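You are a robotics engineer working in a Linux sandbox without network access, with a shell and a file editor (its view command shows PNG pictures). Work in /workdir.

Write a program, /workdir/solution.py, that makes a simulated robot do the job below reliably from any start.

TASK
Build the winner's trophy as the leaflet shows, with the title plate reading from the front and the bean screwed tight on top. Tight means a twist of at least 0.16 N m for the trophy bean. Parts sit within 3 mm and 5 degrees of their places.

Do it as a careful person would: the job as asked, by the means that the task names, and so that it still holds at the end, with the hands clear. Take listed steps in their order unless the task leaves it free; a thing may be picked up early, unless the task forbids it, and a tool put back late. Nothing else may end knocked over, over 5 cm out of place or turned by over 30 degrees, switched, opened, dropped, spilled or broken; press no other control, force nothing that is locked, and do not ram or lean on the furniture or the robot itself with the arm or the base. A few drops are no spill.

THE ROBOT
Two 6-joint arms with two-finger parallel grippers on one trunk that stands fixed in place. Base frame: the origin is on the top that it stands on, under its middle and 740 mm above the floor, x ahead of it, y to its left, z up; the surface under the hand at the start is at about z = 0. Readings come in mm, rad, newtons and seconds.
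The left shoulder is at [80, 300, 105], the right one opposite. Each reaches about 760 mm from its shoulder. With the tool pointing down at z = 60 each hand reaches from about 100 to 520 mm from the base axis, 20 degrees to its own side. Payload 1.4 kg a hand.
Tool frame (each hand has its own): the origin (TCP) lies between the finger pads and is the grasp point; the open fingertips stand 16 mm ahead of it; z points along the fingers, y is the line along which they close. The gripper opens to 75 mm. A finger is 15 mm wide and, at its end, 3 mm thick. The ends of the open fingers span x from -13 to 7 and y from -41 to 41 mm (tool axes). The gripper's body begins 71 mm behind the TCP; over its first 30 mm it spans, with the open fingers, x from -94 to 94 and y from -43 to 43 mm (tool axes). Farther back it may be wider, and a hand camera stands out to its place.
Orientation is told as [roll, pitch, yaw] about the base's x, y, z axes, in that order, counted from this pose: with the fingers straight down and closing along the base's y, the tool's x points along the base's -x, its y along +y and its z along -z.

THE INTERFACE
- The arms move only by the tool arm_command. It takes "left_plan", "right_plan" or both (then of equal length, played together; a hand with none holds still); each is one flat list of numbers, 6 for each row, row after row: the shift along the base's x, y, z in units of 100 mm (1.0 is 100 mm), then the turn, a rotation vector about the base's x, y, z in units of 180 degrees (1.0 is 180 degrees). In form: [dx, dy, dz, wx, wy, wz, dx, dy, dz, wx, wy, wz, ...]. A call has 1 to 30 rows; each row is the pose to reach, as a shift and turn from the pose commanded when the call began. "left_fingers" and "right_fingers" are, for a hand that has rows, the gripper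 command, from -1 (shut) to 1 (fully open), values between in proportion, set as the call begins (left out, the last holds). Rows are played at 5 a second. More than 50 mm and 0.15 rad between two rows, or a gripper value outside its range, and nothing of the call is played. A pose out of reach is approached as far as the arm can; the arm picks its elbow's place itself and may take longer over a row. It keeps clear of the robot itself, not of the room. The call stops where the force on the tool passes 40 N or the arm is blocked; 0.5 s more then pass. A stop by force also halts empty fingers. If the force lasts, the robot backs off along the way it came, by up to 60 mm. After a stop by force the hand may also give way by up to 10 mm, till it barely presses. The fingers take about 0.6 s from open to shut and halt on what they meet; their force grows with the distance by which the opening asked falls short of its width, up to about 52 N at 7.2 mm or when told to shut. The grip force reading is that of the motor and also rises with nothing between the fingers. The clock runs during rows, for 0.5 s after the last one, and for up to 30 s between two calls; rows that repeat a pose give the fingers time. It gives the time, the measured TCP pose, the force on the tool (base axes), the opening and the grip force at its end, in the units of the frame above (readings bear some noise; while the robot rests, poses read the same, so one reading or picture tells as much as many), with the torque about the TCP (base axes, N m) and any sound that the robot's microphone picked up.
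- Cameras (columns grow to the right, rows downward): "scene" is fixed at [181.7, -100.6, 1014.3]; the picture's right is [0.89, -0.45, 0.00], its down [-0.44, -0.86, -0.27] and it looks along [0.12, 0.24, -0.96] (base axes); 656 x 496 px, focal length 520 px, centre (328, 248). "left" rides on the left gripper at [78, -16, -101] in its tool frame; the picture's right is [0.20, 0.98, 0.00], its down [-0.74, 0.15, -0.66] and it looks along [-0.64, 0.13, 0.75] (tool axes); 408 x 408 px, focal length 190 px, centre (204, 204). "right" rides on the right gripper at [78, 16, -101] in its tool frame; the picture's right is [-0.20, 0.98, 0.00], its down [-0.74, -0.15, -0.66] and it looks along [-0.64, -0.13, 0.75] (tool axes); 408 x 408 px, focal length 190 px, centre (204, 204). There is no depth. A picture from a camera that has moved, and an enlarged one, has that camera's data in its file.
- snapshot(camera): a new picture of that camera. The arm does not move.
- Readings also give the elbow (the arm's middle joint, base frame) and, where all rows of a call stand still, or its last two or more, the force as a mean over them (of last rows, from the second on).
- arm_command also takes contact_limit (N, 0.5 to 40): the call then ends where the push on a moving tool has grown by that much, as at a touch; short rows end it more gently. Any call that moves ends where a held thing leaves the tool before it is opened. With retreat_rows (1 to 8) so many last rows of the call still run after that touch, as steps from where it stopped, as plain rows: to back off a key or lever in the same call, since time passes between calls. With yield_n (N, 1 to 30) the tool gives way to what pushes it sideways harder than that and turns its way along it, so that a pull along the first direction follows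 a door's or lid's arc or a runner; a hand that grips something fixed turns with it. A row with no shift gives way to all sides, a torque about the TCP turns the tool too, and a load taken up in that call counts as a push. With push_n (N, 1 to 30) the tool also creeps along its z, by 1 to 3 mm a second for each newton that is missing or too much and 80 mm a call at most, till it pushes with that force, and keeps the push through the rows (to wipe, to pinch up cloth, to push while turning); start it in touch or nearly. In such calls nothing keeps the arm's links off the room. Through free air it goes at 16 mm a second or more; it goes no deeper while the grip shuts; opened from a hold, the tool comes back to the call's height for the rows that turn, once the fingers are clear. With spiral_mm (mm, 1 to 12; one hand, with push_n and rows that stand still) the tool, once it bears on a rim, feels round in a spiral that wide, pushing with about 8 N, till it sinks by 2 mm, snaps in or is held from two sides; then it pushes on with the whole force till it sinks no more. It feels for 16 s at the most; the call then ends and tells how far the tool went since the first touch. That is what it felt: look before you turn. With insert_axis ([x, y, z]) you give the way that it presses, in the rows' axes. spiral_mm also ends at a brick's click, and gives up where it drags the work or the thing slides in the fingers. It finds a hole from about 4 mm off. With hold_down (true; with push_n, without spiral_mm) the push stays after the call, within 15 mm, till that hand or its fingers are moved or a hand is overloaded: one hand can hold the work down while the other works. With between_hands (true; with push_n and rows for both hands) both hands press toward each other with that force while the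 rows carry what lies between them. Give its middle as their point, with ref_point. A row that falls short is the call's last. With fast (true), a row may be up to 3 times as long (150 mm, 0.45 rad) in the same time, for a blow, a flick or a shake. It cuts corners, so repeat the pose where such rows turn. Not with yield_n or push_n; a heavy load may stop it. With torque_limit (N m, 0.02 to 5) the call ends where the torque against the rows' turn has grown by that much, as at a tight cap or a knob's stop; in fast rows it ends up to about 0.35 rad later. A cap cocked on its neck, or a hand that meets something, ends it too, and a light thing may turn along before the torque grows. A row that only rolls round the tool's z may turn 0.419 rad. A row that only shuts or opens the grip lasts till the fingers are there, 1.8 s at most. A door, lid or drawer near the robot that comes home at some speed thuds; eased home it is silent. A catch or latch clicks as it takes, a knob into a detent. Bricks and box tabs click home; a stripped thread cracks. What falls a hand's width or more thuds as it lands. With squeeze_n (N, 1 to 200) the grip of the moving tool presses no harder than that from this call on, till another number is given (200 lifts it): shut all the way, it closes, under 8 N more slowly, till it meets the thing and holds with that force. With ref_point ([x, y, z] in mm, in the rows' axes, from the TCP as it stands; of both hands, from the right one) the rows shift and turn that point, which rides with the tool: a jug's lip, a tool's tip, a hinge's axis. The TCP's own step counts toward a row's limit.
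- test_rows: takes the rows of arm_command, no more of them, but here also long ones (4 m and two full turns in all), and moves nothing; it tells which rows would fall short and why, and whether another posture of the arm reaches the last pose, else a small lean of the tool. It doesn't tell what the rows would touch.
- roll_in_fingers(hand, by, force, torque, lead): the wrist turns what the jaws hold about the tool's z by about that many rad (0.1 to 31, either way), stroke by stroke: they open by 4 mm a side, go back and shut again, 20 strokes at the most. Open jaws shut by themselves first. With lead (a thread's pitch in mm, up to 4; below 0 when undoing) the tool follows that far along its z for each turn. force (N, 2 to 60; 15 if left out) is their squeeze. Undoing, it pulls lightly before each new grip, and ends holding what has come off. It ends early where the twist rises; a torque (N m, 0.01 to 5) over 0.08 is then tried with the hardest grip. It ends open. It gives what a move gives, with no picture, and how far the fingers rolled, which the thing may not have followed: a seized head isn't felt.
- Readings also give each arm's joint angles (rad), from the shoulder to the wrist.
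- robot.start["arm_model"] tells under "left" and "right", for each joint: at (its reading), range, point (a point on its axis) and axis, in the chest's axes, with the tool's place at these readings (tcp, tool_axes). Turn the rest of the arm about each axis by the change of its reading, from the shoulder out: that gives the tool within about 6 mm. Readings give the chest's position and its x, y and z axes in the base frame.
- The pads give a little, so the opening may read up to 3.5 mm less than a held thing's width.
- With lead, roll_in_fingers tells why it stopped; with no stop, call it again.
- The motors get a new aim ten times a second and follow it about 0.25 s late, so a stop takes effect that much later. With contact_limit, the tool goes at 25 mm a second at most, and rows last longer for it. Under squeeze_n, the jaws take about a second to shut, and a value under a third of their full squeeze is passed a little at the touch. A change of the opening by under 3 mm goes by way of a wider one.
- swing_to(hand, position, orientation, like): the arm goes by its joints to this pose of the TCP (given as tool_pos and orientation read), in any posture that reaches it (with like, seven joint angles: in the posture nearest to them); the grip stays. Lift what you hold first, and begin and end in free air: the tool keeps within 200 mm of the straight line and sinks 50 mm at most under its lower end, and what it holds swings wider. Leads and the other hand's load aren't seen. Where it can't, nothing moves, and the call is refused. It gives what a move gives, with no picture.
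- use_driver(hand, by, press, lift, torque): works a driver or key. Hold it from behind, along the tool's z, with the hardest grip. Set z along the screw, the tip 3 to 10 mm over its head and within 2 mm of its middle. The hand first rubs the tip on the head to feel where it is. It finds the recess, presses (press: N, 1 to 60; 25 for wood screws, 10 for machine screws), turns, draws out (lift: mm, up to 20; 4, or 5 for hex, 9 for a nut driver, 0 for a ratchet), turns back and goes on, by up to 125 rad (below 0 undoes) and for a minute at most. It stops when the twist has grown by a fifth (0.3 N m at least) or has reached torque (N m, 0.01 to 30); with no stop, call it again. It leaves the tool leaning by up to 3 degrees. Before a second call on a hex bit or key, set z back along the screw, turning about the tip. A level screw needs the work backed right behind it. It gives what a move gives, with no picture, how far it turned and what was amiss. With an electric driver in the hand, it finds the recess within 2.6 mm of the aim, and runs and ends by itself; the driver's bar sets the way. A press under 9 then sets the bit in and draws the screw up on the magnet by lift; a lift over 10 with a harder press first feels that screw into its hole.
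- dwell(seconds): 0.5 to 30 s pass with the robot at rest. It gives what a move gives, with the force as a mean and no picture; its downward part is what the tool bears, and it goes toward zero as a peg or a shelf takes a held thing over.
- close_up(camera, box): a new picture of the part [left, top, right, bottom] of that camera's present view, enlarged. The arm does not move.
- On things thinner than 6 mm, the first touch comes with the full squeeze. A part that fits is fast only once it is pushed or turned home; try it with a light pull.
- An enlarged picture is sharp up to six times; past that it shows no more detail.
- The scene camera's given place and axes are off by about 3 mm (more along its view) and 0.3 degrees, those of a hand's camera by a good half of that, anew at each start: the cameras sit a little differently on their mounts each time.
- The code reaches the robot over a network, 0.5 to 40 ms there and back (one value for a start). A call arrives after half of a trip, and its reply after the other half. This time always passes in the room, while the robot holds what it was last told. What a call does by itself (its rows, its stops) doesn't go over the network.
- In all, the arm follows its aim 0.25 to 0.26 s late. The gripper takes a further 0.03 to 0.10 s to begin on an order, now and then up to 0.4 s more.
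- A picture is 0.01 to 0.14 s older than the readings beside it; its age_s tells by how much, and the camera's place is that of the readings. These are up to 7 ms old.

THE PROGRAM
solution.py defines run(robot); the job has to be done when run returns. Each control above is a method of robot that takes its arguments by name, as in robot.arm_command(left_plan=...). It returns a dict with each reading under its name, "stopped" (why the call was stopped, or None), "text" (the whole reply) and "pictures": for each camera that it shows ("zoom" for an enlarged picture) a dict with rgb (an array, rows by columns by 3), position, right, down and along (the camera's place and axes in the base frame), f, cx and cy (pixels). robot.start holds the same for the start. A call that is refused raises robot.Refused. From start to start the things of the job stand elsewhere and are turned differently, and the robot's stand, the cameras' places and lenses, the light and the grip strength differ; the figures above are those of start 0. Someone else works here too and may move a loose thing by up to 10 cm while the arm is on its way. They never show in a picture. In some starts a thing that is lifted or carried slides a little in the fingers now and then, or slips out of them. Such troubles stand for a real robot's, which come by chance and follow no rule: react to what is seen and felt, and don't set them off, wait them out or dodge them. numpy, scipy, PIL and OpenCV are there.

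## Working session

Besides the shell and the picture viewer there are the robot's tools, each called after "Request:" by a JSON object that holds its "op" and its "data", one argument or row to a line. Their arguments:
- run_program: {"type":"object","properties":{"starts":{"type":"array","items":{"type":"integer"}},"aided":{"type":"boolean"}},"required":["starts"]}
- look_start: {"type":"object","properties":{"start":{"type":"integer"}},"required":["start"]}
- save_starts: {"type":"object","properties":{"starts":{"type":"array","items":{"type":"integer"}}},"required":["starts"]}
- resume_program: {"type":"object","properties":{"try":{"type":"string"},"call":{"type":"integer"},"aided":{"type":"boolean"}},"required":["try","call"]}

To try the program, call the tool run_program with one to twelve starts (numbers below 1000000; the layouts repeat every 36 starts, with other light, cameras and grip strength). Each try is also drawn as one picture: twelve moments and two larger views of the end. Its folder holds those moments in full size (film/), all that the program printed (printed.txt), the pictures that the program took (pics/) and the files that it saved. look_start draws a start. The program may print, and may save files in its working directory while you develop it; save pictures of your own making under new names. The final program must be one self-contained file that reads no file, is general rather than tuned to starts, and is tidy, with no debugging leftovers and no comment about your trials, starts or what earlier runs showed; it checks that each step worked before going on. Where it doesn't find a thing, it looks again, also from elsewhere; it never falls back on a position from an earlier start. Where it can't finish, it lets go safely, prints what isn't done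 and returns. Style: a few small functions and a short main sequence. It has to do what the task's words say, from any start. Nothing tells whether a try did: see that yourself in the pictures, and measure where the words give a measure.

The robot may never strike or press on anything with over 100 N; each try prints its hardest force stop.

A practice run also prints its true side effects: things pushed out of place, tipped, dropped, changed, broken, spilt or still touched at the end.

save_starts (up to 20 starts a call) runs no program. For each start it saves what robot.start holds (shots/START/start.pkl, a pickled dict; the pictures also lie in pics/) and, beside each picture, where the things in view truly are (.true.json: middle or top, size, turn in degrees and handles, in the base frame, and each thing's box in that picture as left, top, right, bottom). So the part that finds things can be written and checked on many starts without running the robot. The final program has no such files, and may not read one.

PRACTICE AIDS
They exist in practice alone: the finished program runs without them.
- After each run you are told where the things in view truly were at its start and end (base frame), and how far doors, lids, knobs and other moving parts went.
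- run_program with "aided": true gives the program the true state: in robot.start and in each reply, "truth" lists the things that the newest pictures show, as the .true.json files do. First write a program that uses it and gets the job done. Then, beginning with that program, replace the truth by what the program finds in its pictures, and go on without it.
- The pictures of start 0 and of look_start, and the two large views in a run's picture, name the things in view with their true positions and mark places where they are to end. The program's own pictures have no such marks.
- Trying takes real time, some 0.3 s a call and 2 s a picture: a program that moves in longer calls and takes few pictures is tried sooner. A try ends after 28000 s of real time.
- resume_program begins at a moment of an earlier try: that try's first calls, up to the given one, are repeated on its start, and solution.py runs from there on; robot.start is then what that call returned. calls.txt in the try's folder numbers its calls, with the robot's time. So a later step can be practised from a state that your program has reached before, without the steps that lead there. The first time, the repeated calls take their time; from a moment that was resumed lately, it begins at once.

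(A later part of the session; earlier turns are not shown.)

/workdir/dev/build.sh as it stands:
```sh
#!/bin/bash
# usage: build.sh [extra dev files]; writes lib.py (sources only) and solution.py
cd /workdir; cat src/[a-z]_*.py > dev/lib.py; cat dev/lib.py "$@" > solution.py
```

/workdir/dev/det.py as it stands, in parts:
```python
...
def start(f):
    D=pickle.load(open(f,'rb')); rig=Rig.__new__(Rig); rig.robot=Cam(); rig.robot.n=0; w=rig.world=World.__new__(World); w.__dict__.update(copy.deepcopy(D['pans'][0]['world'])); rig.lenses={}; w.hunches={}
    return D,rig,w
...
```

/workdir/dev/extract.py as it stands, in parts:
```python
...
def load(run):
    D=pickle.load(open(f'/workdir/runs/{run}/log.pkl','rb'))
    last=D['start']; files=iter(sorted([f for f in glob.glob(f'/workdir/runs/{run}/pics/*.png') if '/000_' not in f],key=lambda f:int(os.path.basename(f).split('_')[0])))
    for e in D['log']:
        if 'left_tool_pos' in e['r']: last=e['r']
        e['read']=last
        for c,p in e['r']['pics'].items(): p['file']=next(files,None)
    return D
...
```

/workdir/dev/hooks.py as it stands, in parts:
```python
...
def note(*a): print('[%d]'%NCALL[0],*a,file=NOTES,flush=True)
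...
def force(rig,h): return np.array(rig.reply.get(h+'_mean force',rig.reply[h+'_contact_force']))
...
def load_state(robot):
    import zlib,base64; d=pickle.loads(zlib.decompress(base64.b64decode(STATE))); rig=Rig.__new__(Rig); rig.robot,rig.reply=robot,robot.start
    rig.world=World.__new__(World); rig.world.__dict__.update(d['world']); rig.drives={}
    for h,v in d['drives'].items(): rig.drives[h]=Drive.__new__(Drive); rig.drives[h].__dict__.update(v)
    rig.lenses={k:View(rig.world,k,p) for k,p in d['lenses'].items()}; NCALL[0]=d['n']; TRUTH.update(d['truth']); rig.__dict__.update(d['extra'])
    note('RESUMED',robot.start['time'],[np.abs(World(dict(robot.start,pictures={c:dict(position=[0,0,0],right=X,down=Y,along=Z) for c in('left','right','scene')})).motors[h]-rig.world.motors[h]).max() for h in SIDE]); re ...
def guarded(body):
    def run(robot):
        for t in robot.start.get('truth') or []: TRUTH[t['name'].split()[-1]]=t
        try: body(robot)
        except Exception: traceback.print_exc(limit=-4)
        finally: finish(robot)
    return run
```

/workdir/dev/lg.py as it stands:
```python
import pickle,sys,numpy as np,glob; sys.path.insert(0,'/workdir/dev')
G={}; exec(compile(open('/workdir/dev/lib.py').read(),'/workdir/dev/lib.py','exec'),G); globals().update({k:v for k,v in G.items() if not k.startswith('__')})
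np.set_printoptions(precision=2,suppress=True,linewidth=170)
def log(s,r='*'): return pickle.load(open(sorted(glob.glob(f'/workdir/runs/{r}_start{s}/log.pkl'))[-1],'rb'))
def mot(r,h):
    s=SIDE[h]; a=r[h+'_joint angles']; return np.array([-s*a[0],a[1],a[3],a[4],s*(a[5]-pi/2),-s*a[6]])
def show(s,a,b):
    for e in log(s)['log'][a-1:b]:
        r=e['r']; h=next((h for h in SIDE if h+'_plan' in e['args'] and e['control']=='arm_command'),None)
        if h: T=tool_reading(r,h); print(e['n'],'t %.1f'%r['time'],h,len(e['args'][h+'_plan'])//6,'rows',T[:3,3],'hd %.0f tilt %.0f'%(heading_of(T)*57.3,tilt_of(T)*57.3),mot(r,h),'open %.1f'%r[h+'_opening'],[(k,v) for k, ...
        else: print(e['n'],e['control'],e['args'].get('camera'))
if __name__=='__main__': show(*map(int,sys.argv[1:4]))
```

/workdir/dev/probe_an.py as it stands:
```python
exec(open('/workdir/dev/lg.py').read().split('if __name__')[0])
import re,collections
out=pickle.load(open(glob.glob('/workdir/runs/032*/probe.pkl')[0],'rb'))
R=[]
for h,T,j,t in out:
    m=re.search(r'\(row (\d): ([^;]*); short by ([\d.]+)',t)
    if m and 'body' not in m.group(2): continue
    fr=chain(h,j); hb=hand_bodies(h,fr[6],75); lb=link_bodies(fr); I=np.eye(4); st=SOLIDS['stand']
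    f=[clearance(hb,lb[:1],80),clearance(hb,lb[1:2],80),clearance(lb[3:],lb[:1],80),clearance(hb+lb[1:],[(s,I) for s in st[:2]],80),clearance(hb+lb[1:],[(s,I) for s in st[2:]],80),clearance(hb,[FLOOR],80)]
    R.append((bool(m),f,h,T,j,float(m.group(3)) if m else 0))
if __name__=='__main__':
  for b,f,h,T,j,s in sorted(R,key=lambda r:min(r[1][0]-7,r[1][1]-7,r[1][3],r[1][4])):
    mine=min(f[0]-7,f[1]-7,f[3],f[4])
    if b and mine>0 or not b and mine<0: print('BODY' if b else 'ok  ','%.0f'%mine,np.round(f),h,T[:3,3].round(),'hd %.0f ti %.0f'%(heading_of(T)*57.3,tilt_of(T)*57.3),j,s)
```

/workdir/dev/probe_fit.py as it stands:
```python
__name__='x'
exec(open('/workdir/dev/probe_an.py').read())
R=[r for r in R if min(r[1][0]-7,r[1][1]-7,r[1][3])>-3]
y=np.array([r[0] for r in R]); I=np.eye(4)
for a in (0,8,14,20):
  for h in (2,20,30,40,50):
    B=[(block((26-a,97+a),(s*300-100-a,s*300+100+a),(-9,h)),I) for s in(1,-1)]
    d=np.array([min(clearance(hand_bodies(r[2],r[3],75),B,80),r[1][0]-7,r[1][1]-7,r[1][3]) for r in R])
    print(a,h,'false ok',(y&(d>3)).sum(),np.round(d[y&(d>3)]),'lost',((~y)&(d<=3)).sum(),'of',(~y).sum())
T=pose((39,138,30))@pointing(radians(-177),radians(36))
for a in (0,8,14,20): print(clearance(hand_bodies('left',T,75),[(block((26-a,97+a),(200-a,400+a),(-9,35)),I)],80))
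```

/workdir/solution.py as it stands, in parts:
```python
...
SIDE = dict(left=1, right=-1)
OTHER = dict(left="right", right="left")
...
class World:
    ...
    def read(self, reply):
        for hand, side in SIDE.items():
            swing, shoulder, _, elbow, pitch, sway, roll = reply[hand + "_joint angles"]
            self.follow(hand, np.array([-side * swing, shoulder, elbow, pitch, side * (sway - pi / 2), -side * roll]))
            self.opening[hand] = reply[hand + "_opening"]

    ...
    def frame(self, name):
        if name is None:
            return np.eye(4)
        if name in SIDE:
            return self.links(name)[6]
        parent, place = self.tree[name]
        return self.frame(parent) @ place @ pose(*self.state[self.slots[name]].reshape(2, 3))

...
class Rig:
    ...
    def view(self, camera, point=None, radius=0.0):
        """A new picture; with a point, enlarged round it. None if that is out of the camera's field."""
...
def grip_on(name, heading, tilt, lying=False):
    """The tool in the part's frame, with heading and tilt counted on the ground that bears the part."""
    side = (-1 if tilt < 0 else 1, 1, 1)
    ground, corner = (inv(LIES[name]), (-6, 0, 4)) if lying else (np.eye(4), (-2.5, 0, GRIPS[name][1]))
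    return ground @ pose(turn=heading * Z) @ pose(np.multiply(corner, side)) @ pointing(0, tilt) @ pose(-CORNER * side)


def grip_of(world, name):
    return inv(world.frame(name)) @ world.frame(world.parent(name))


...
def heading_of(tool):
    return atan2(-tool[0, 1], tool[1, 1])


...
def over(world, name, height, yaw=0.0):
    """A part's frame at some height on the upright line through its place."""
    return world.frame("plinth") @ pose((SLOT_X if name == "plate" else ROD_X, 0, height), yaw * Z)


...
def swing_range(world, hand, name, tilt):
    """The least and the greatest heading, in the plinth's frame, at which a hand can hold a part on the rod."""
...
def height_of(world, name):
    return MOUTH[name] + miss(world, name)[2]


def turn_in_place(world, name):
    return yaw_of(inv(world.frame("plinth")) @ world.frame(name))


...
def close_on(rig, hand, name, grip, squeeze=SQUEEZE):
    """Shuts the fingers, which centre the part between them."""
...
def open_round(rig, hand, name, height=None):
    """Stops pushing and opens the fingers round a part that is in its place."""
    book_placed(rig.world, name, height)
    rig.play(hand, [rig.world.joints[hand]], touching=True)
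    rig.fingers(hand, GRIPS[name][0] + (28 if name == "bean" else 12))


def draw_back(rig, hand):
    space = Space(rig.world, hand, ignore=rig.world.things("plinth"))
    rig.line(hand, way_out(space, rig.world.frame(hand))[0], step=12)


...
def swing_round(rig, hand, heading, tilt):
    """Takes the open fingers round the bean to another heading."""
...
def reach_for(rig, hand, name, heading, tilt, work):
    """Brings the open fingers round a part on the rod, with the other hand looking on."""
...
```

```bash
cd /workdir; for s in 224 219 227 220; do echo $s; grep -h -E "stroke" runs/047_start$s/notes.txt | tail -9 | cut -c1-150; done; cat runs/047_start224/printed.txt | cut -c1-400 | head -20; wc -c dev/probe_an.py dev/probe_fit.py
```

```text
224
[426] stroke False False turned 123 [-0.1 -8.  -2. ] [0.14, 0.13, 0.1] <bean 302 -50 230 y44 t0> <cup 303 -59 165 y-88 t0> <plinth 290 -50 105 y-90 t0
[431] stroke False False turned 123 [0.5 1.1 1.5] [0.12, 0.0, -0.03] <bean 302 -50 230 y-77 t0> <cup 303 -59 165 y-88 t0> <plinth 290 -50 105 y-90 t0>
[436] stroke False False turned 122 [ 1.2 -3.  -0.3] [0.0, 0.09, 0.13] <bean 302 -50 229 y169 t0> <cup 302 -59 165 y-92 t0> <plinth 290 -50 105 y-90 t
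[441] stroke False True turned 7 [-3.1 -0.9 -2.4] [0.05, 0.08, -0.03] <bean 302 -50 229 y163 t0> <cup 302 -59 165 y-93 t0> <plinth 290 -50 105 y-90 t0
[446] stroke True False turned 24 [ 3.6 -1.   2.8] [-0.03, 0.1, 0.22] <bean 302 -50 229 y138 t0> <cup 301 -59 164 y-101 t0> <plinth 290 -50 105 y-90 t
[451] stroke False True turned 2 [-3.6 -1.2  1. ] [0.01, 0.11, 0.05] <bean 302 -50 229 y131 t0> <cup 301 -59 164 y-101 t0> <plinth 290 -50 105 y-90 t0
[456] stroke True True turned 1 [-2.9 -0.4 -0.8] [0.07, 0.08, -0.01] <bean 302 -50 229 y130 t0> <cup 301 -59 164 y-102 t0> <plinth 290 -50 105 y-90 t0
[503] stroke False True turned 3 [-2.3 -2.2 -5.4] [0.13, -0.02, -0.01] <bean 302 -50 229 y133 t0> <cup 303 -60 164 y-91 t0> <plinth 290 -50 105 y-90 t
[508] stroke True True turned 1 [-0.9 -1.7 -0.1] [0.06, 0.03, 0.04] <bean 302 -50 229 y131 t0> <cup 302 -60 164 y-92 t0> <plinth 290 -50 105 y-90 t0>
219
[508] stroke False False turned 110 [-0.4 -3.7 -3.2] [0.11, -0.11, 0.04] <bean 302 -150 231 y-22 t0> <cup 303 -160 165 y-89 t0> <plinth 290 -150 105 y
[513] stroke False False turned 110 [ 0.1 -4.6 -3.7] [0.05, -0.02, 0.07] <bean 302 -150 230 y-135 t0> <cup 303 -160 165 y-89 t0> <plinth 290 -150 105 
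[518] stroke False False turned 111 [-0.9 -4.  -0.3] [0.11, 0.01, 0.04] <bean 302 -150 230 y130 t0> <cup 303 -160 165 y-89 t0> <plinth 290 -150 105 y-
[523] stroke False False turned 111 [-0.2 -4.2 -4.5] [0.03, -0.02, 0.08] <bean 302 -150 230 y17 t0> <cup 303 -160 165 y-90 t0> <plinth 290 -150 105 y-
[528] stroke False False turned 111 [-0.5 -5.2 -0.8] [0.17, 0.08, 0.04] <bean 302 -150 229 y-58 t0> <cup 302 -160 165 y-95 t0> <plinth 290 -150 105 y-
[533] stroke False True turned 4 [-3.1 -0.2 -0.6] [0.09, -0.06, 0.08] <bean 302 -150 229 y-66 t0> <cup 302 -160 164 y-96 t0> <plinth 290 -150 105 y-90
[538] stroke True True turned 1 [-1.8  0.1  0.2] [0.09, 0.05, 0.03] <bean 302 -150 229 y-68 t0> <cup 302 -160 164 y-96 t0> <plinth 290 -150 105 y-90 t
[575] stroke False True turned 2 [-3.1 -0.1  0.2] [0.13, -0.09, 0.04] <bean 302 -150 229 y-67 t0> <cup 303 -160 164 y-87 t0> <plinth 290 -150 105 y-90
[580] stroke True True turned 1 [-1.1  1.  -0.7] [0.0, 0.08, -0.01] <bean 302 -150 229 y-69 t0> <cup 303 -160 164 y-87 t0> <plinth 290 -150 105 y-90 t
227
[418] stroke False False turned 87 [-1.4 -4.3 -0.7] [0.21, 0.01, 0.04] <bean 252 -200 231 y101 t0> <cup 253 -210 165 y-90 t0> <plinth 240 -200 105 y-9
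[423] stroke False False turned 86 [ 0.7 -2.6  0.2] [0.07, -0.05, 0.02] <bean 252 -200 231 y8 t0> <cup 253 -210 165 y-90 t0> <plinth 240 -200 105 y-90
[428] stroke False False turned 87 [ 1.6 -3.7 -0.1] [0.08, 0.03, 0.05] <bean 252 -200 231 y-78 t0> <cup 253 -210 165 y-90 t0> <plinth 240 -200 105 y-9
[433] stroke False False turned 86 [ 0.3 -3.1  0.1] [0.17, -0.04, 0.06] <bean 252 -200 230 y-173 t0> <cup 253 -210 165 y-90 t0> <plinth 240 -200 105 y
[438] stroke False False turned 86 [ 0.4 -2.1  0.2] [-0.08, -0.02, 0.08] <bean 252 -200 230 y102 t0> <cup 253 -210 165 y-90 t0> <plinth 240 -200 105 y
[443] stroke False True turned 61 [1.4 1.2 1. ] [-0.07, 0.05, -0.15] <bean 252 -200 230 y29 t0> <cup 253 -210 165 y-90 t0> <plinth 240 -200 105 y-90 t
[448] stroke True False turned 24 [ 1.4 -3.4  1.2] [-0.08, 0.05, 0.26] <bean 252 -200 230 y21 t0> <cup 253 -210 165 y-90 t0> <plinth 240 -200 105 y-90
[453] stroke False True turned 50 [1.3 1.5 1.9] [0.04, 0.11, -0.03] <bean 252 -200 230 y21 t0> <cup 253 -210 165 y-90 t0> <plinth 240 -200 105 y-90 t0
[458] stroke True True turned 17 [ 0.2 -0.1  0.2] [0.02, 0.11, 0.01] <bean 252 -200 230 y26 t0> <cup 253 -210 165 y-90 t0> <plinth 240 -200 105 y-90 t
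220
[399] stroke False False turned 111 [-6.1  1.   0.2] [-0.07, -0.27, 0.05] <bean 302 50 232 y148 t0> <cup 303 39 165 y-88 t0> <plinth 290 50 105 y-90 t
[404] stroke False False turned 110 [-4.6  1.1  0.4] [0.06, -0.26, 0.04] <bean 302 50 232 y57 t0> <cup 303 39 165 y-88 t0> <plinth 290 50 105 y-90 t0>
[409] stroke False False turned 111 [-6.5  1.6 -1.5] [-0.03, -0.33, 0.06] <bean 302 50 231 y-71 t0> <cup 303 39 165 y-88 t0> <plinth 290 50 105 y-90 t
[414] stroke False False turned 111 [-5.   0.1  0.1] [0.02, -0.26, 0.05] <bean 302 50 231 y180 t0> <cup 303 39 165 y-88 t0> <plinth 290 50 105 y-90 t0
[419] stroke False False turned 111 [-3.9  0.1 -0.5] [0.08, -0.12, 0.01] <bean 302 50 230 y74 t0> <cup 303 39 165 y-88 t0> <plinth 290 50 105 y-90 t0>
[424] stroke False False turned 111 [-4.9  1.4  0. ] [0.0, -0.24, 0.04] <bean 302 50 230 y-37 t0> <cup 303 39 165 y-88 t0> <plinth 290 50 105 y-90 t0>
[429] stroke False False turned 111 [-3.  -0.1 -0.3] [0.07, -0.06, 0.01] <bean 302 50 230 y-140 t0> <cup 303 39 165 y-88 t0> <plinth 290 50 105 y-90 t
[434] stroke False True turned 1 [-1.2  4.  -0.5] [-0.06, 0.08, -0.03] <bean 302 50 230 y-144 t0> <cup 303 39 165 y-88 t0> <plinth 290 50 105 y-90 t0>
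[439] stroke True True turned 1 [-1.1  1.  -0.2] [0.14, 0.01, 0.03] <bean 302 50 230 y-145 t0> <cup 303 39 165 y-88 t0> <plinth 290 50 105 y-90 t0>
Trouble with the foot: the foot is not where it was
The trophy is built and the bean is tight.
 982 dev/probe_an.py
 668 dev/probe_fit.py
1650 total
```

```bash
cd /workdir; grep -n "def play" -A62 src/g_motion.py | cut -c1-170; grep -n "def grip_on" -A14 src/*.py | cut -c1-170;  grep -n '"bean"' src/[a-f]_*.py | cut -c1-200
```

```text
134:    def play(self, hand, way, touching=False, **options):
135-        """Runs through joint postures, leading each joint by its friction. Tells whether a torque limit ended it.
136-
137-        The joints are soft: where a move may touch something, aiming past it makes a gentle push.
138-        """
139-        world, drive = self.world, self.drives[hand]
140-        start = last = drive.aim if touching else world.joints[hand]
141-        postures = [joints for a, b in zip([start, *way], way) for joints in in_steps(hand, a, b)]
142-        while postures:
143-            origin, tools = drive.command, []
144-            while postures and len(tools) < 27:
145-                joints = postures.pop(0)
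146-                change = np.where(abs(way[-1] - start) + abs(joints - start) > 0.004, joints - last, 0)
147-                drive.lead, drive.aim, last = np.clip(drive.lead + change / 0.0015, -1, 1), joints, joints
148-                command = chain(hand, joints + drive.sag + drive.lead * (FRICTION + BACKLASH))[6]
149-                tools, drive.command = tools + between(drive.command, command, 48, 0.145), command
150-                world.follow(hand, np.where(abs(joints - way[-1]) > 0.012, joints, world.motors[hand]))
151-            reply = self.call("arm_command", **rows_for(hand, origin, tools + tools[-1:]), **options)
152-            stopped = reply["stopped"] or next((key for key in reply if "out of reach" in key), None)
153-            if stopped:
154-                self.drives[hand] = Drive(world, hand)
155-                if "torque_limit" in options and "torque" in stopped:
156-                    return True
157-                raise Trouble(f"the {hand} arm was stopped: {stopped}")
158-        if not touching:
159-            lag = last + drive.lead * BACKLASH - world.motors[hand]
160-            if np.abs(lag).max() > 0.1:
161-                self.drives[hand] = Drive(world, hand)
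162-                raise Trouble(f"the {hand} arm is not where it was sent")
163-            drive.sag += np.clip(lag, -0.04, 0.04) * min(0.35 + 3 * norm(last - start), 0.8)
164-            note('LAG',hand,lag) if np.abs(lag).max() > 0.04 else 0
165-        return False
166-
167-    def line(self, hand, *tools, step=25.0, touching=False, **options):
168-        """Moves the tool along straight lines."""
169-        starts = [self.world.links(hand, self.drives[hand].aim if touching else None)[6], *tools]
170-        way = [tool for a, b in zip(starts, tools) for tool in between(a, b, step, 0.12)]
171-        postures = [self.world.solve(hand, tool, 0.0) for tool in way]
172-        if any(joints is None for joints in postures):
173-            raise Trouble(f"the {hand} arm cannot reach along its way")
174-        return self.play(hand, postures, touching, **options)
175-
176-    def travel(self, hand, goal):
177-        """Moves to a posture by a way that keeps clear of everything and well above the loose parts."""
178-        if goal is None:
179-            raise Trouble(f"the {hand} arm cannot reach its goal")
180-        start, space = self.world.joints[hand], Space(self.world, hand, floor=lowest_safe(self.world))
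181-        if np.abs(goal - start).max() < 0.02:
182-            return
183-        way = space.route(start, goal, 24.0) or space.route(start, goal, 12.0)
184-        if way is None:
185-            raise NoWay(f"the {hand} arm finds no free way")
186-        self.play(hand, way[1:])
187-
188-    def allows(self, hand, *tools):
189-        """Asks the robot whether its own body lets the tool come through these poses to the last."""
190-        start, postures = self.world.joints[hand], [self.world.solve(hand, tool, -1) for tool in tools]
191-        if any(joints is None for joints in postures):
192-            return False
193-        postures = [start + (postures[0] - start) * t for t in np.arange(1, 11) / 11] + postures
194-        rows = rows_for(hand, self.drives[hand].command, [chain(hand, joints)[6] for joints in postures])
195-        short = self.call("test_rows", **rows).get(hand + " hand would fall short", "")
196-        return str(len(postures)) not in re.findall(r"\d+", short.split("(")[0])
src/i_plans.py:24:def grip_on(name, heading, tilt, lying=False):
src/i_plans.py-25-    """The tool in the part's frame, with heading and tilt counted on the ground that bears the part."""
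src/i_plans.py-26-    side = (-1 if tilt < 0 else 1, 1, 1)
src/i_plans.py-27-    ground, corner = (inv(LIES[name]), (-6, 0, 4)) if lying else (np.eye(4), (-2.5, 0, GRIPS[name][1]))
src/i_plans.py-28-    return ground @ pose(turn=heading * Z) @ pose(np.multiply(corner, side)) @ pointing(0, tilt) @ pose(-CORNER * side)
src/i_plans.py-29-
src/i_plans.py-30-
src/i_plans.py-31-def grip_of(world, name):
src/i_plans.py-32-    return inv(world.frame(name)) @ world.frame(world.parent(name))
src/i_plans.py-33-
src/i_plans.py-34-
src/i_plans.py-35-def lies(world, name):
src/i_plans.py-36-    """Whether a part is on its side, or was taken from there."""
src/i_plans.py-37-    upright = -grip_of(world, name)[2, 2] if world.parent(name) in SIDE else world.frame(name)[2, 2]
src/i_plans.py-38-    return name in LIES and upright < 0.62
src/b_shapes.py:39:        for name, height, middle in (("column", 17, 17), ("stem", 13, 10), ("bean", 12, 31))}
src/f_recognising.py:111:    yaws = (np.arange(8 if name == "bean" else 4) - 1.5) * pi / 4  # the others look alike from both ends
src/f_recognising.py:152:    yaw = wrap(yaw_of(turn) * (2 if name in ("rest", "bean") else 1))
```

```bash
cd /workdir; ls runs/047_start224/state_bean* runs/047_start219/state_bean* runs/047_start223/state_bean* runs/047_start227/state_bean*; sed -n 1,22p src/i_plans.py | cut -c1-170; sed -n 30,42p src/b_shapes.py | cut -c1-200; grep -n "def open_round" -A16 src/j_steps.py | cut -c1-170; grep -n "def holds" -A12 src/*.py | cut -c1-170; sed -n 247,254p src/j_steps.py; grep -n "def swing_range" -A18 src/*.py | cut -c1-170
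```

```text
runs/047_start219/state_bean_608.pkl
runs/047_start223/state_bean_500.pkl
runs/047_start224/state_bean_536.pkl
runs/047_start227/state_bean_486.pkl
# ---------------------------------------------------------------- planning grips

# The width between the fingers, and how high the fingertips stay above the part's base.
GRIPS = dict(foot=(56, 1.8), column=(34, 6), collar=(42, 1.8), stem=(26, 2.5), saucer=(28, 13.5), cup=(57, 22),
             lid=(24, 9), bean=(23, 22), plate=(3, 22))
SEAT = dict(zip(ORDER + ["bean"], PLINTH_TOP + np.cumsum([0] + [HEIGHT[name] for name in ORDER])), plate=PLINTH_TOP)
MOUTH = dict(dict.fromkeys(SEAT, ROD_TOP), plate=51.0)  # where a part begins to go on or in
FINAL_YAW = dict(plate=0.0, cup=radians(-88.5))  # tightening the bean drags the cup on a little
STEEP = radians(57)  # from this tilt on, the rod passes the palm
TILTS = dict(standing=(35, 28, 42, 22, 15, 0, -15, -24, -30), lying=(-12, -4, -22, 5, 18, 30, 42),
             plate=(10, 20, 30, 0))  # degrees, the best first
SWINGS = np.radians([0, 15, -15, 30, -30, 45, -45, 60, -60, 75, -75, 90, -90, 105, -105, 120, -120, 135, -135])


def width_in(name, grip):
    """A part that lies may also be taken by its ends."""
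    return HEIGHT[name] if abs(grip[2, 1]) > 0.7 else GRIPS[name][0]


def opening_for(name, grip=DOWN):
    return min(width_in(name, grip) + (30 if name == "bean" else 22), 75)

           block((26, 97), (200, 400), (-9, 2)), block((26, 97), (-400, -200), (-9, 2))])
RIMS = dict(plinth=[corners((SLOT_X - 6, SLOT_X + 6), (-50, 50), (51,)), ring(2.9, ROD_TOP, ROD_X)],
            plate=[corners((-1.5, 1.5), (-45, 45), (36,)), *(corners((-1.5, 1.5), (y,), (0, 36)) for y in (45, -45))],
            rest=[corners((-22, 22), (-52, 52), (8,)), corners((-5.7, 5.7), (-51, 51), (17,))],
            foot=[ring(4.9, 18), ring(17, 18)],
            column=[ring(14.5, 34), ring(4.7, 34)], collar=[ring(21, 10), ring(5, 12)], stem=[ring(4.7, 20)],
            saucer=[ring(5, 20)], cup=[ring(28.6, 38), ring(26.8, 38)], lid=[ring(4.7, 17), ring(29, 4)])
# How a part that has fallen over lies: along x, with its middle over the origin.
LIES = {name: pose(height * Z, pi / 2 * Y) @ pose(-middle * Z, pi / 2 * Z)
        for name, height, middle in (("column", 17, 17), ("stem", 13, 10), ("bean", 12, 31))}

235:def open_round(rig, hand, name, height=None):
236-    """Stops pushing and opens the fingers round a part that is in its place."""
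237-    book_placed(rig.world, name, height)
238-    rig.play(hand, [rig.world.joints[hand]], touching=True)
239-    rig.fingers(hand, GRIPS[name][0] + (28 if name == "bean" else 12))
240-
241-
242-def draw_back(rig, hand):
243-    space = Space(rig.world, hand, ignore=rig.world.things("plinth"))
244-    rig.line(hand, way_out(space, rig.world.frame(hand))[0], step=12)
245-
246-
247-def twist(rig, hand, name, angle, pace=0.115, sink=0.0, **options):
248-    """Turns a held part about the rod, by so many rad a row. Tells whether a torque limit ended the turn."""
249-    world = rig.world
250-    height, yaw, grip = height_of(world, name) - sink, turn_in_place(world, name), grip_of(world, name)
251-    turns = np.linspace(0, angle, int(abs(angle) / pace) + 2)[1:]
src/j_steps.py:40:def holds(world, hand, name, grip):
src/j_steps.py-41-    width = width_in(name, grip)
src/j_steps.py-42-    return max(width - 6, 1.2) < world.opening[hand] < width + (11 if name == "bean" else 4)
src/j_steps.py-43-
src/j_steps.py-44-
src/j_steps.py-45-def close_on(rig, hand, name, grip, squeeze=SQUEEZE):
src/j_steps.py-46-    """Shuts the fingers, which centre the part between them."""
src/j_steps.py-47-    world = rig.world
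src/j_steps.py-48-    off = inv(world.frame(hand)) @ world.frame(name) @ grip
src/j_steps.py-49-    rig.fingers(hand, 0, squeeze)
src/j_steps.py-50-    note('closed',name,'%.1f'%world.opening[hand],off[:3,3],turn_of(off)*57.3,force(rig,hand))
src/j_steps.py-51-    if not holds(world, hand, name, grip):
src/j_steps.py-52-        raise Trouble(f"the fingers did not get the {name}")
def twist(rig, hand, name, angle, pace=0.115, sink=0.0, **options):
    """Turns a held part about the rod, by so many rad a row. Tells whether a torque limit ended the turn."""
    world = rig.world
    height, yaw, grip = height_of(world, name) - sink, turn_in_place(world, name), grip_of(world, name)
    turns = np.linspace(0, angle, int(abs(angle) / pace) + 2)[1:]
    return rig.line(hand, *[over(world, name, height, yaw + turn) @ grip for turn in turns], touching=True, **options)


src/i_plans.py:215:def swing_range(world, hand, name, tilt):
src/i_plans.py-216-    """The least and the greatest heading, in the plinth's frame, at which a hand can hold a part on the rod."""
src/i_plans.py-217-    space, line = working_space(world, hand, name), over(world, name, 0)
src/i_plans.py-218-    middle, heights = bearing(hand, line[:3, 3]) - yaw_of(line), (SEAT[name], SEAT[name] + 9)
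src/i_plans.py-219-
src/i_plans.py-220-    def free(heading):
src/i_plans.py-221-        tools = [over(world, name, z) @ grip_on(name, heading, tilt) for z in heights]
src/i_plans.py-222-        return least_room(space, tools + [standoff(world, hand, tools[0])] * (name == "cup")) > 8
src/i_plans.py-223-
src/i_plans.py-224-    return [[middle, *itertools.takewhile(free, middle + sign * np.radians(range(3, 90, 3)))][-1] for sign in (-1, 1)]
src/i_plans.py-225-
src/i_plans.py-226-
src/i_plans.py-227-def best_stroke(world, angle):
src/i_plans.py-228-    """The hand, its tilt, heading and turn that take the cup farthest through this angle, clear of the handle."""
src/i_plans.py-229-    strokes = []
src/i_plans.py-230-    for hand, tilt in itertools.product(SIDE, np.radians([40, 55])):
src/i_plans.py-231-        low, high = swing_range(world, hand, "cup", tilt)
src/i_plans.py-232-        for heading in np.linspace(low, high, 25):
src/i_plans.py-233-            turn = np.clip(heading + angle, low, high) - heading
```

```bash
cd /workdir; cat > dev/longprobe.py <<'EOF'
def about_rod(rig,hand):
    world=rig.world
    m=np.array(rig.reply[hand+'_moment']); f=force(rig,hand); arm=(world.frame(hand)-over(world,'bean',0))[:3,3]/1000
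    return m[2]+np.cross(arm,f)[2], m[2]
def longprobe(rig):
    world, tilt = rig.world, radians(45)
    hand = max(SIDE, key=lambda hand: np.ptp(swing_range(world, hand, "bean", tilt)))
    low, high = swing_range(world, hand, "bean", tilt); mid=(low+high)/2+0.3
    reach_for(rig, hand, "bean", mid, tilt, np.linspace(low, high, 5))
    line = over(world, "bean", height_of(world, "bean")); out=[]
    for k in range(14):
        rig.line(hand, line @ grip_on('bean', mid-0.04*k, tilt), touching=True); out.append('%.2f/%.2f'%about_rod(rig,hand))
    note('FREE',*out)
    for rep in range(3):
        swing_round(rig, hand, mid, tilt)
        close_on(rig, hand, "bean", grip_on("bean", mid - turn_in_place(world, "bean"), tilt), 200)
        height, yaw, grip = height_of(world, 'bean'), turn_in_place(world, 'bean'), grip_of(world, 'bean')
        for k in range(0,14):
            rig.line(hand, over(world,'bean',height,yaw-0.04*k)@grip, touching=True)
            mz=about_rod(rig,hand); f=force(rig,hand); g=rig.reply[hand+'_grip_force']
            rig.view(OTHER[hand])
            note('PROBE',k,'Mz %.2f/%.2f'%mz,'hand %.1f'%(heading_of(inv(world.frame('plinth'))@world.frame(hand))*57.3),'bean',TRUTH['bean']['yaw'],TRUTH['bean']['centre'][2],'cup',TRUTH['cup']['yaw'],'plinth',TRUTH['plinth']['yaw'],'open',world.opening[hand],g,f)
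        open_round(rig, hand, 'bean')
    draw_back(rig, hand)
def body(robot):
    global STATE
    STATE=STATES_BY_TIME[min(STATES_BY_TIME,key=lambda t:abs(t-robot.start['time']))]
    longprobe(load_state(robot))
run=guarded(body)
EOF
cat > dev/mkstates.py <<'EOF'
import sys,base64,re,os
out={}
for p in sys.argv[1:]:
    tag=os.path.basename(p).split('_')[1]
    t=[float(l.split()[-1]) for l in open(os.path.dirname(p)+'/notes.txt') if 'SAVED '+tag in l][-1]
    out[t]=base64.b64encode(open(p,'rb').read()).decode(); print(p,t)
open('/workdir/dev/states.py','w').write('STATES_BY_TIME=%r\n'%out)
EOF
python dev/mkstates.py runs/047_start224/state_bean* runs/047_start223/state_bean* runs/047_start219/state_bean*; dev/build.sh dev/hooks.py dev/states.py dev/longprobe.py; python -c "import ast;ast.parse(open('solution.py').read())"
```

```text
runs/047_start224/state_bean_536.pkl 902.9
runs/047_start223/state_bean_500.pkl 827.8
runs/047_start219/state_bean_608.pkl 1002.3
```

Request:
{"op": "resume_program", "data": {
  "try": "047_start224",
  "call": 536,
  "aided": true
}}

```text
start 224: the program ran to its end; ended at 991 s after 118 calls; force stops 0; side effects: none; picture: runs/048_start224/film.png
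truly, at the start (base frame, mm): title plate middle [342.0, 164.0, 26.0], turned -79.0 degrees; trophy foot middle [432.0, -289.0, 9.0], turned -105.0 degrees; trophy column middle [358.0, 337.0, 17.0], turned -176.0 degrees; trophy collar middle [407.0, -9.0, 6.0], turned -25.0 degrees; trophy stem middle [135.0, 89.0, 10.0], turned -26.0 degrees; trophy saucer middle [444.0, -124.0, 10.0], turned 40.0 degrees; trophy cup middle [465.0, 271.0, 19.0], turned 72.0 degrees; trophy lid middle [214.0, -210.0, 9.0], turned 4.0 degrees; trophy bean middle [247.0, -400.0, 29.0], turned -154.0 degrees; plate rest middle [342.0, 164.0, 9.0], turned -79.0 degrees; trophy plinth middle [290.0, -50.0, 105.0], turned -90.0 degrees; leaflet middle [643.0, -57.0, 133.0], turned -96.0 degrees
truly, at the end (base frame, mm): title plate middle [231.0, -42.0, 60.0], turned -102.0 degrees; trophy foot middle [292.0, -54.0, 51.0], turned -38.0 degrees; trophy collar middle [291.0, -53.0, 100.0], turned -120.0 degrees; trophy stem middle [291.0, -55.0, 116.0], turned -79.0 degrees; trophy saucer middle [291.0, -55.0, 135.0], turned 29.0 degrees; trophy cup middle [286.0, -62.0, 164.0], turned -124.0 degrees; trophy lid middle [292.0, -54.0, 192.0], turned 42.0 degrees; trophy bean middle [291.0, -54.0, 229.0], turned 58.0 degrees; trophy plinth middle [279.0, -52.0, 105.0], turned -102.0 degrees; plate rest middle [338.0, 163.0, 9.0], turned -80.0 degrees; leaflet middle [643.0, -57.0, 133.0], turned -96.0 degrees
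```

```bash
cd /workdir; cp tmp/final_v2.py solution.py; cut -c1-190 runs/048_start224/notes.txt | grep -E "FREE|PROBE|closed|STOP|!!"; cat runs/048_start224/printed.txt | head
```

```text
[557] FREE 0.03/0.03 0.01/0.00 0.14/0.12 0.07/0.06 0.08/0.07 0.06/0.05 0.02/0.00 0.10/0.09 0.06/0.05 0.07/0.06 0.09/0.07 0.07/0.06 0.05/0.04 0.06/0.05
[559] closed bean 27.1 [ 0.04 -1.15 -1.56] [0.03 0.03 0.08] [-1.63  0.67  0.  ]
[561] PROBE 0 Mz 0.05/0.05 hand 65.5 bean 126.0 229.0 cup -93.0 plinth -90.0 open 27.1 52.7 [0.1 0.7 2.2]
[563] PROBE 1 Mz 0.22/0.21 hand 64.0 bean 125.0 229.0 cup -94.0 plinth -90.0 open 27.1 52.8 [ 0.8 -1.4 -2.2]
[565] PROBE 2 Mz 0.37/0.33 hand 62.0 bean 123.0 229.0 cup -94.0 plinth -90.0 open 27.1 52.3 [6.1 1.1 5.2]
[567] PROBE 3 Mz 0.22/0.19 hand 59.6 bean 120.0 229.0 cup -95.0 plinth -90.0 open 27.1 52.7 [4.6 0.6 3.9]
[569] PROBE 4 Mz 0.23/0.21 hand 57.3 bean 118.0 229.0 cup -96.0 plinth -90.0 open 27.1 52.6 [4.  0.7 3.8]
[571] PROBE 5 Mz 0.22/0.21 hand 55.2 bean 116.0 229.0 cup -96.0 plinth -90.0 open 27.1 52.9 [3.6 2.  2.1]
[573] PROBE 6 Mz 0.22/0.20 hand 52.4 bean 113.0 229.0 cup -97.0 plinth -90.0 open 27.1 53.0 [3.5 1.  3.3]
[575] PROBE 7 Mz 0.21/0.19 hand 50.4 bean 111.0 229.0 cup -97.0 plinth -90.0 open 27.1 52.9 [4.  0.3 2.2]
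[577] PROBE 8 Mz 0.24/0.22 hand 48.1 bean 109.0 229.0 cup -98.0 plinth -90.0 open 27.1 53.0 [ 3.  -0.2  2.8]
[579] PROBE 9 Mz 0.21/0.19 hand 45.9 bean 107.0 229.0 cup -99.0 plinth -90.0 open 27.1 52.7 [ 2.9 -0.5  1.4]
[581] PROBE 10 Mz 0.24/0.22 hand 43.6 bean 105.0 229.0 cup -99.0 plinth -90.0 open 27.1 52.9 [ 1.6 -1.7 -1.7]
[583] PROBE 11 Mz 0.26/0.24 hand 41.5 bean 103.0 229.0 cup -100.0 plinth -90.0 open 27.1 52.9 [ 0.7 -2.5  0.1]
[585] PROBE 12 Mz 0.26/0.24 hand 39.1 bean 100.0 229.0 cup -101.0 plinth -90.0 open 27.1 52.9 [ 1.1 -2.6 -0.2]
[587] PROBE 13 Mz 0.23/0.21 hand 37.2 bean 98.0 229.0 cup -101.0 plinth -90.0 open 27.1 52.6 [ 1.  -2.9 -0.6]
[591] closed bean 22.9 [-1.09 -1.06 -0.54] [ 0.04  0.03 -0.2 ] [-2.76 -1.24  0.03]
[593] PROBE 0 Mz 0.08/0.09 hand 66.3 bean 97.0 229.0 cup -103.0 plinth -90.0 open 22.5 53.6 [-1.6 -0.9  0.2]
[595] PROBE 1 Mz 0.40/0.36 hand 64.9 bean 95.0 229.0 cup -103.0 plinth -90.0 open 22.5 52.7 [ 4.7 -0.1  2. ]
[597] PROBE 2 Mz 0.32/0.29 hand 62.9 bean 93.0 229.0 cup -104.0 plinth -90.0 open 22.5 52.9 [4.3 1.3 2.7]
[599] PROBE 3 Mz 0.31/0.28 hand 60.1 bean 90.0 229.0 cup -105.0 plinth -90.0 open 22.5 53.0 [ 2.9 -1.   1.8]
[601] PROBE 4 Mz 0.30/0.27 hand 58.1 bean 88.0 229.0 cup -106.0 plinth -90.0 open 22.5 52.6 [ 3.6 -0.4  2. ]
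[603] PROBE 5 Mz 0.34/0.31 hand 55.6 bean 86.0 229.0 cup -107.0 plinth -90.0 open 22.5 52.8 [ 2.8 -0.7  2. ]
[605] PROBE 6 Mz 0.32/0.29 hand 53.4 bean 83.0 229.0 cup -107.0 plinth -90.0 open 22.3 53.1 [ 3.  -0.5  1.7]
[607] PROBE 7 Mz 0.32/0.29 hand 51.3 bean 81.0 229.0 cup -108.0 plinth -90.0 open 22.3 52.5 [ 3.9 -0.1  3.7]
[609] PROBE 8 Mz 0.36/0.32 hand 49.2 bean 79.0 229.0 cup -109.0 plinth -90.0 open 22.3 53.0 [ 3.3 -2.4  0.7]
[611] PROBE 9 Mz 0.34/0.32 hand 47.0 bean 77.0 229.0 cup -110.0 plinth -90.0 open 22.3 52.9 [ 2.  -0.2 -0.5]
[613] PROBE 10 Mz 0.35/0.32 hand 44.4 bean 74.0 229.0 cup -111.0 plinth -90.0 open 22.3 53.0 [ 3.3 -0.5 -2.3]
[615] PROBE 11 Mz 0.38/0.35 hand 42.6 bean 72.0 229.0 cup -112.0 plinth -90.0 open 22.3 53.3 [ 0.4 -3.5 -3.6]
[617] PROBE 12 Mz 0.79/0.73 hand 40.2 bean 70.0 229.0 cup -113.0 plinth -91.0 open 22.3 53.5 [ 1.3 -6.9 -6.5]
[619] PROBE 13 Mz 0.87/0.83 hand 39.4 bean 69.0 230.0 cup -114.0 plinth -92.0 open 22.3 53.2 [ 1.5 -3.9 -1.1]
[623] closed bean 19.9 [-0.61 -0.88 -1.38] [ 0.04 -0.11  0.02] [-2.42 -1.45 -0.29]
[625] PROBE 0 Mz 0.01/0.02 hand 66.0 bean 69.0 229.0 cup -114.0 plinth -92.0 open 19.9 53.1 [-2.5 -1.4 -0.4]
[627] PROBE 1 Mz 0.66/0.61 hand 65.4 bean 69.0 229.0 cup -114.0 plinth -92.0 open 19.9 53.1 [ 5.6 -0.5  2.8]
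[629] PROBE 2 Mz 0.73/0.69 hand 63.8 bean 67.0 229.0 cup -115.0 plinth -93.0 open 19.9 53.1 [ 3.7 -1.6  2.4]
[631] PROBE 3 Mz 0.71/0.64 hand 61.2 bean 65.0 229.0 cup -118.0 plinth -96.0 open 20.2 53.4 [ 3.4 -3.5  2.6]
[633] PROBE 4 Mz 0.83/0.76 hand 59.6 bean 64.0 229.0 cup -119.0 plinth -97.0 open 20.2 53.0 [ 3.  -3.5  3.1]
[635] PROBE 5 Mz 0.65/0.62 hand 57.2 bean 61.0 229.0 cup -122.0 plinth -100.0 open 20.2 52.8 [ 2.6 -0.3  2.8]
[637] PROBE 6 Mz 0.90/0.85 hand 55.7 bean 60.0 229.0 cup -123.0 plinth -101.0 open 20.2 52.9 [ 1.4 -2.8  3.1]
[639] PROBE 7 Mz 0.91/0.86 hand 54.2 bean 60.0 229.0 cup -123.0 plinth -101.0 open 20.4 53.0 [ 1.5 -2.7  2.1]
[641] PROBE 8 Mz 1.01/0.95 hand 52.2 bean 60.0 229.0 cup -123.0 plinth -101.0 open 20.6 53.1 [ 2.2 -2.9  1.7]
[643] PROBE 9 Mz 0.96/0.91 hand 50.0 bean 60.0 229.0 cup -123.0 plinth -101.0 open 20.8 53.3 [ 2.5 -2.   0.6]
[645] PROBE 10 Mz 1.18/1.11 hand 47.6 bean 58.0 229.0 cup -124.0 plinth -102.0 open 21.0 53.1 [ 1.3 -3.9 -1.1]
[647] PROBE 11 Mz 0.88/0.82 hand 45.1 bean 58.0 229.0 cup -124.0 plinth -102.0 open 21.0 52.8 [-1.3 -4.8  0.4]
[649] PROBE 12 Mz 0.91/0.85 hand 43.1 bean 58.0 229.0 cup -124.0 plinth -102.0 open 21.2 52.6 [-0.4 -4.5  0. ]
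[651] PROBE 13 Mz 0.90/0.86 hand 40.5 bean 58.0 229.0 cup -124.0 plinth -102.0 open 21.2 52.7 [-0.8 -3.6 -0.4]
```

```bash
cd /workdir; export OMP_NUM_THREADS=1; cat > dev/turns.py <<'EOF'
import pickle,sys,glob,numpy as np
for d in sorted(glob.glob('runs/047_*')+glob.glob('runs/045_*')):
    try: L=pickle.load(open(d+'/log.pkl','rb'))['log']
    except Exception: continue
    rows=[];cup=None;pl=-90
    for e in L:
        T={t['name'].split()[-1]:t for t in e['r'].get('truth') or []}
        cup=T.get('cup',{}).get('yaw',cup); pl=T.get('plinth',{}).get('yaw',pl)
        b=T.get('bean')
        if b and 225<b['centre'][2]<240 and b['tilt']<12: rows.append((e['n'],b['yaw']-pl,b['centre'][2],cup-pl if cup is not None else 0))
    if len(rows)<10: continue
    a=np.array(rows); dy=(np.diff(a[:,1])+300)%360-300; y=np.r_[0,np.cumsum(dy)]
    m=(a[:,2]<234.6)&(a[:,2]>229.6)&(np.r_[0,dy]<-40)
    z0=np.mean(a[m,2]-y[m]*1.25/360) if m.any() else np.nan
    k=np.argmax(np.r_[0,dy]<-15)
    print(d[5:],'first z',a[k-1,2],a[k,2],'total %.0f z0 %.2f zend %.2f'%(y[-1],z0,z0+y[-1]*1.25/360),'cupmin %.0f'%a[:,3].min())
EOF
python dev/turns.py; sed -n 278,320p src/j_steps.py | cut -c1-150; grep -n "^SQUEEZE" src/*.py
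```

```text
045_start188 first z 235.0 234.0 total -1470 z0 234.73 zend 229.62 cupmin 1
045_start189 first z 235.0 235.0 total -1465 z0 234.77 zend 229.69 cupmin 1
045_start196 first z 235.0 235.0 total -1581 z0 234.77 zend 229.28 cupmin -13
045_start197 first z 235.0 234.0 total -1474 z0 234.77 zend 229.66 cupmin 1
045_start198 first z 235.0 235.0 total -1466 z0 234.76 zend 229.67 cupmin 2
045_start199 first z 235.0 234.0 total -1469 z0 234.76 zend 229.66 cupmin 1
045_start200 first z 235.0 235.0 total -1460 z0 234.80 zend 229.74 cupmin 0
045_start201 first z 235.0 234.0 total -1474 z0 234.81 zend 229.69 cupmin 2
045_start202 first z 235.0 235.0 total -1469 z0 234.79 zend 229.69 cupmin 2
045_start203 first z 235.0 235.0 total -1588 z0 234.76 zend 229.25 cupmin -9
045_start204 first z 235.0 235.0 total -1470 z0 234.77 zend 229.67 cupmin 1
047_start217 first z 235.0 234.0 total -1467 z0 234.71 zend 229.62 cupmin 1
047_start218 first z 235.0 234.0 total -1595 z0 234.74 zend 229.21 cupmin -15
047_start219 first z 235.0 234.0 total -1588 z0 234.76 zend 229.25 cupmin -6
047_start220 first z 235.0 235.0 total -1482 z0 234.77 zend 229.63 cupmin 2
047_start221 first z 235.0 235.0 total -1472 z0 234.78 zend 229.67 cupmin 1
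047_start222 first z 235.0 235.0 total -1477 z0 234.69 zend 229.56 cupmin 0
047_start223 first z 235.0 234.0 total -1473 z0 234.71 zend 229.59 cupmin 0
047_start224 first z 235.0 234.0 total -1595 z0 234.74 zend 229.20 cupmin -12
047_start225 first z 235.0 235.0 total -1471 z0 234.77 zend 229.66 cupmin 1
047_start226 first z 235.0 234.0 total -1477 z0 234.75 zend 229.62 cupmin 1
047_start227 first z 235.0 235.0 total -1472 z0 234.74 zend 229.63 cupmin 0
047_start228 first z 235.0 235.0 total -1472 z0 234.75 zend 229.64 cupmin 2
def put_in_place(rig, hand, name, grip):
    """Takes a held part down the rod or into the slot, and lets it go there. The bean gets its first turn."""
    world = rig.world
    _, heading, way = best_way_down(world, hand, name, grip)
    if not way:
        raise Trouble(f"the {hand} hand cannot bring the {name} to its place")
    note('=====',name,hand,'tilt %.0f'%(tilt_of(grip)*57.3),'ends',way[-1][0]-SEAT[name],'heading %.0f'%(heading*57.3))
    work = [holding(world, name, held, height, heading) for height, held in way[::3] + way[-1:]]
    if name == "bean":
        stroke = wrap(swing_range(world, hand, name, tilt_of(grip))[0] + 0.06 - heading)
        work += [holding(world, name, grip, SEAT[name], heading + share * stroke) for share in (1, 0.75, 0.25, 0.5)]
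    enter(rig, hand, name, heading, work + [standoff(world, hand, work[-1])])
    if name == "bean":
        twist(rig, hand, name, stroke, 0.06, 8)
        note('first turn',miss(world,name),force(rig,hand))
        if not started(world, name):
            twist(rig, hand, name, -stroke)
            raise Trouble("the bean does not take the thread")
    elif name != "plate":
        lower(rig, hand, name, heading, way)
    open_round(rig, hand, name)
    if name == "bean":
        swing_round(rig, hand, heading + stroke / 2, tilt_of(grip))
    draw_back(rig, hand)
src/j_steps.py:5:SQUEEZE = 35
```

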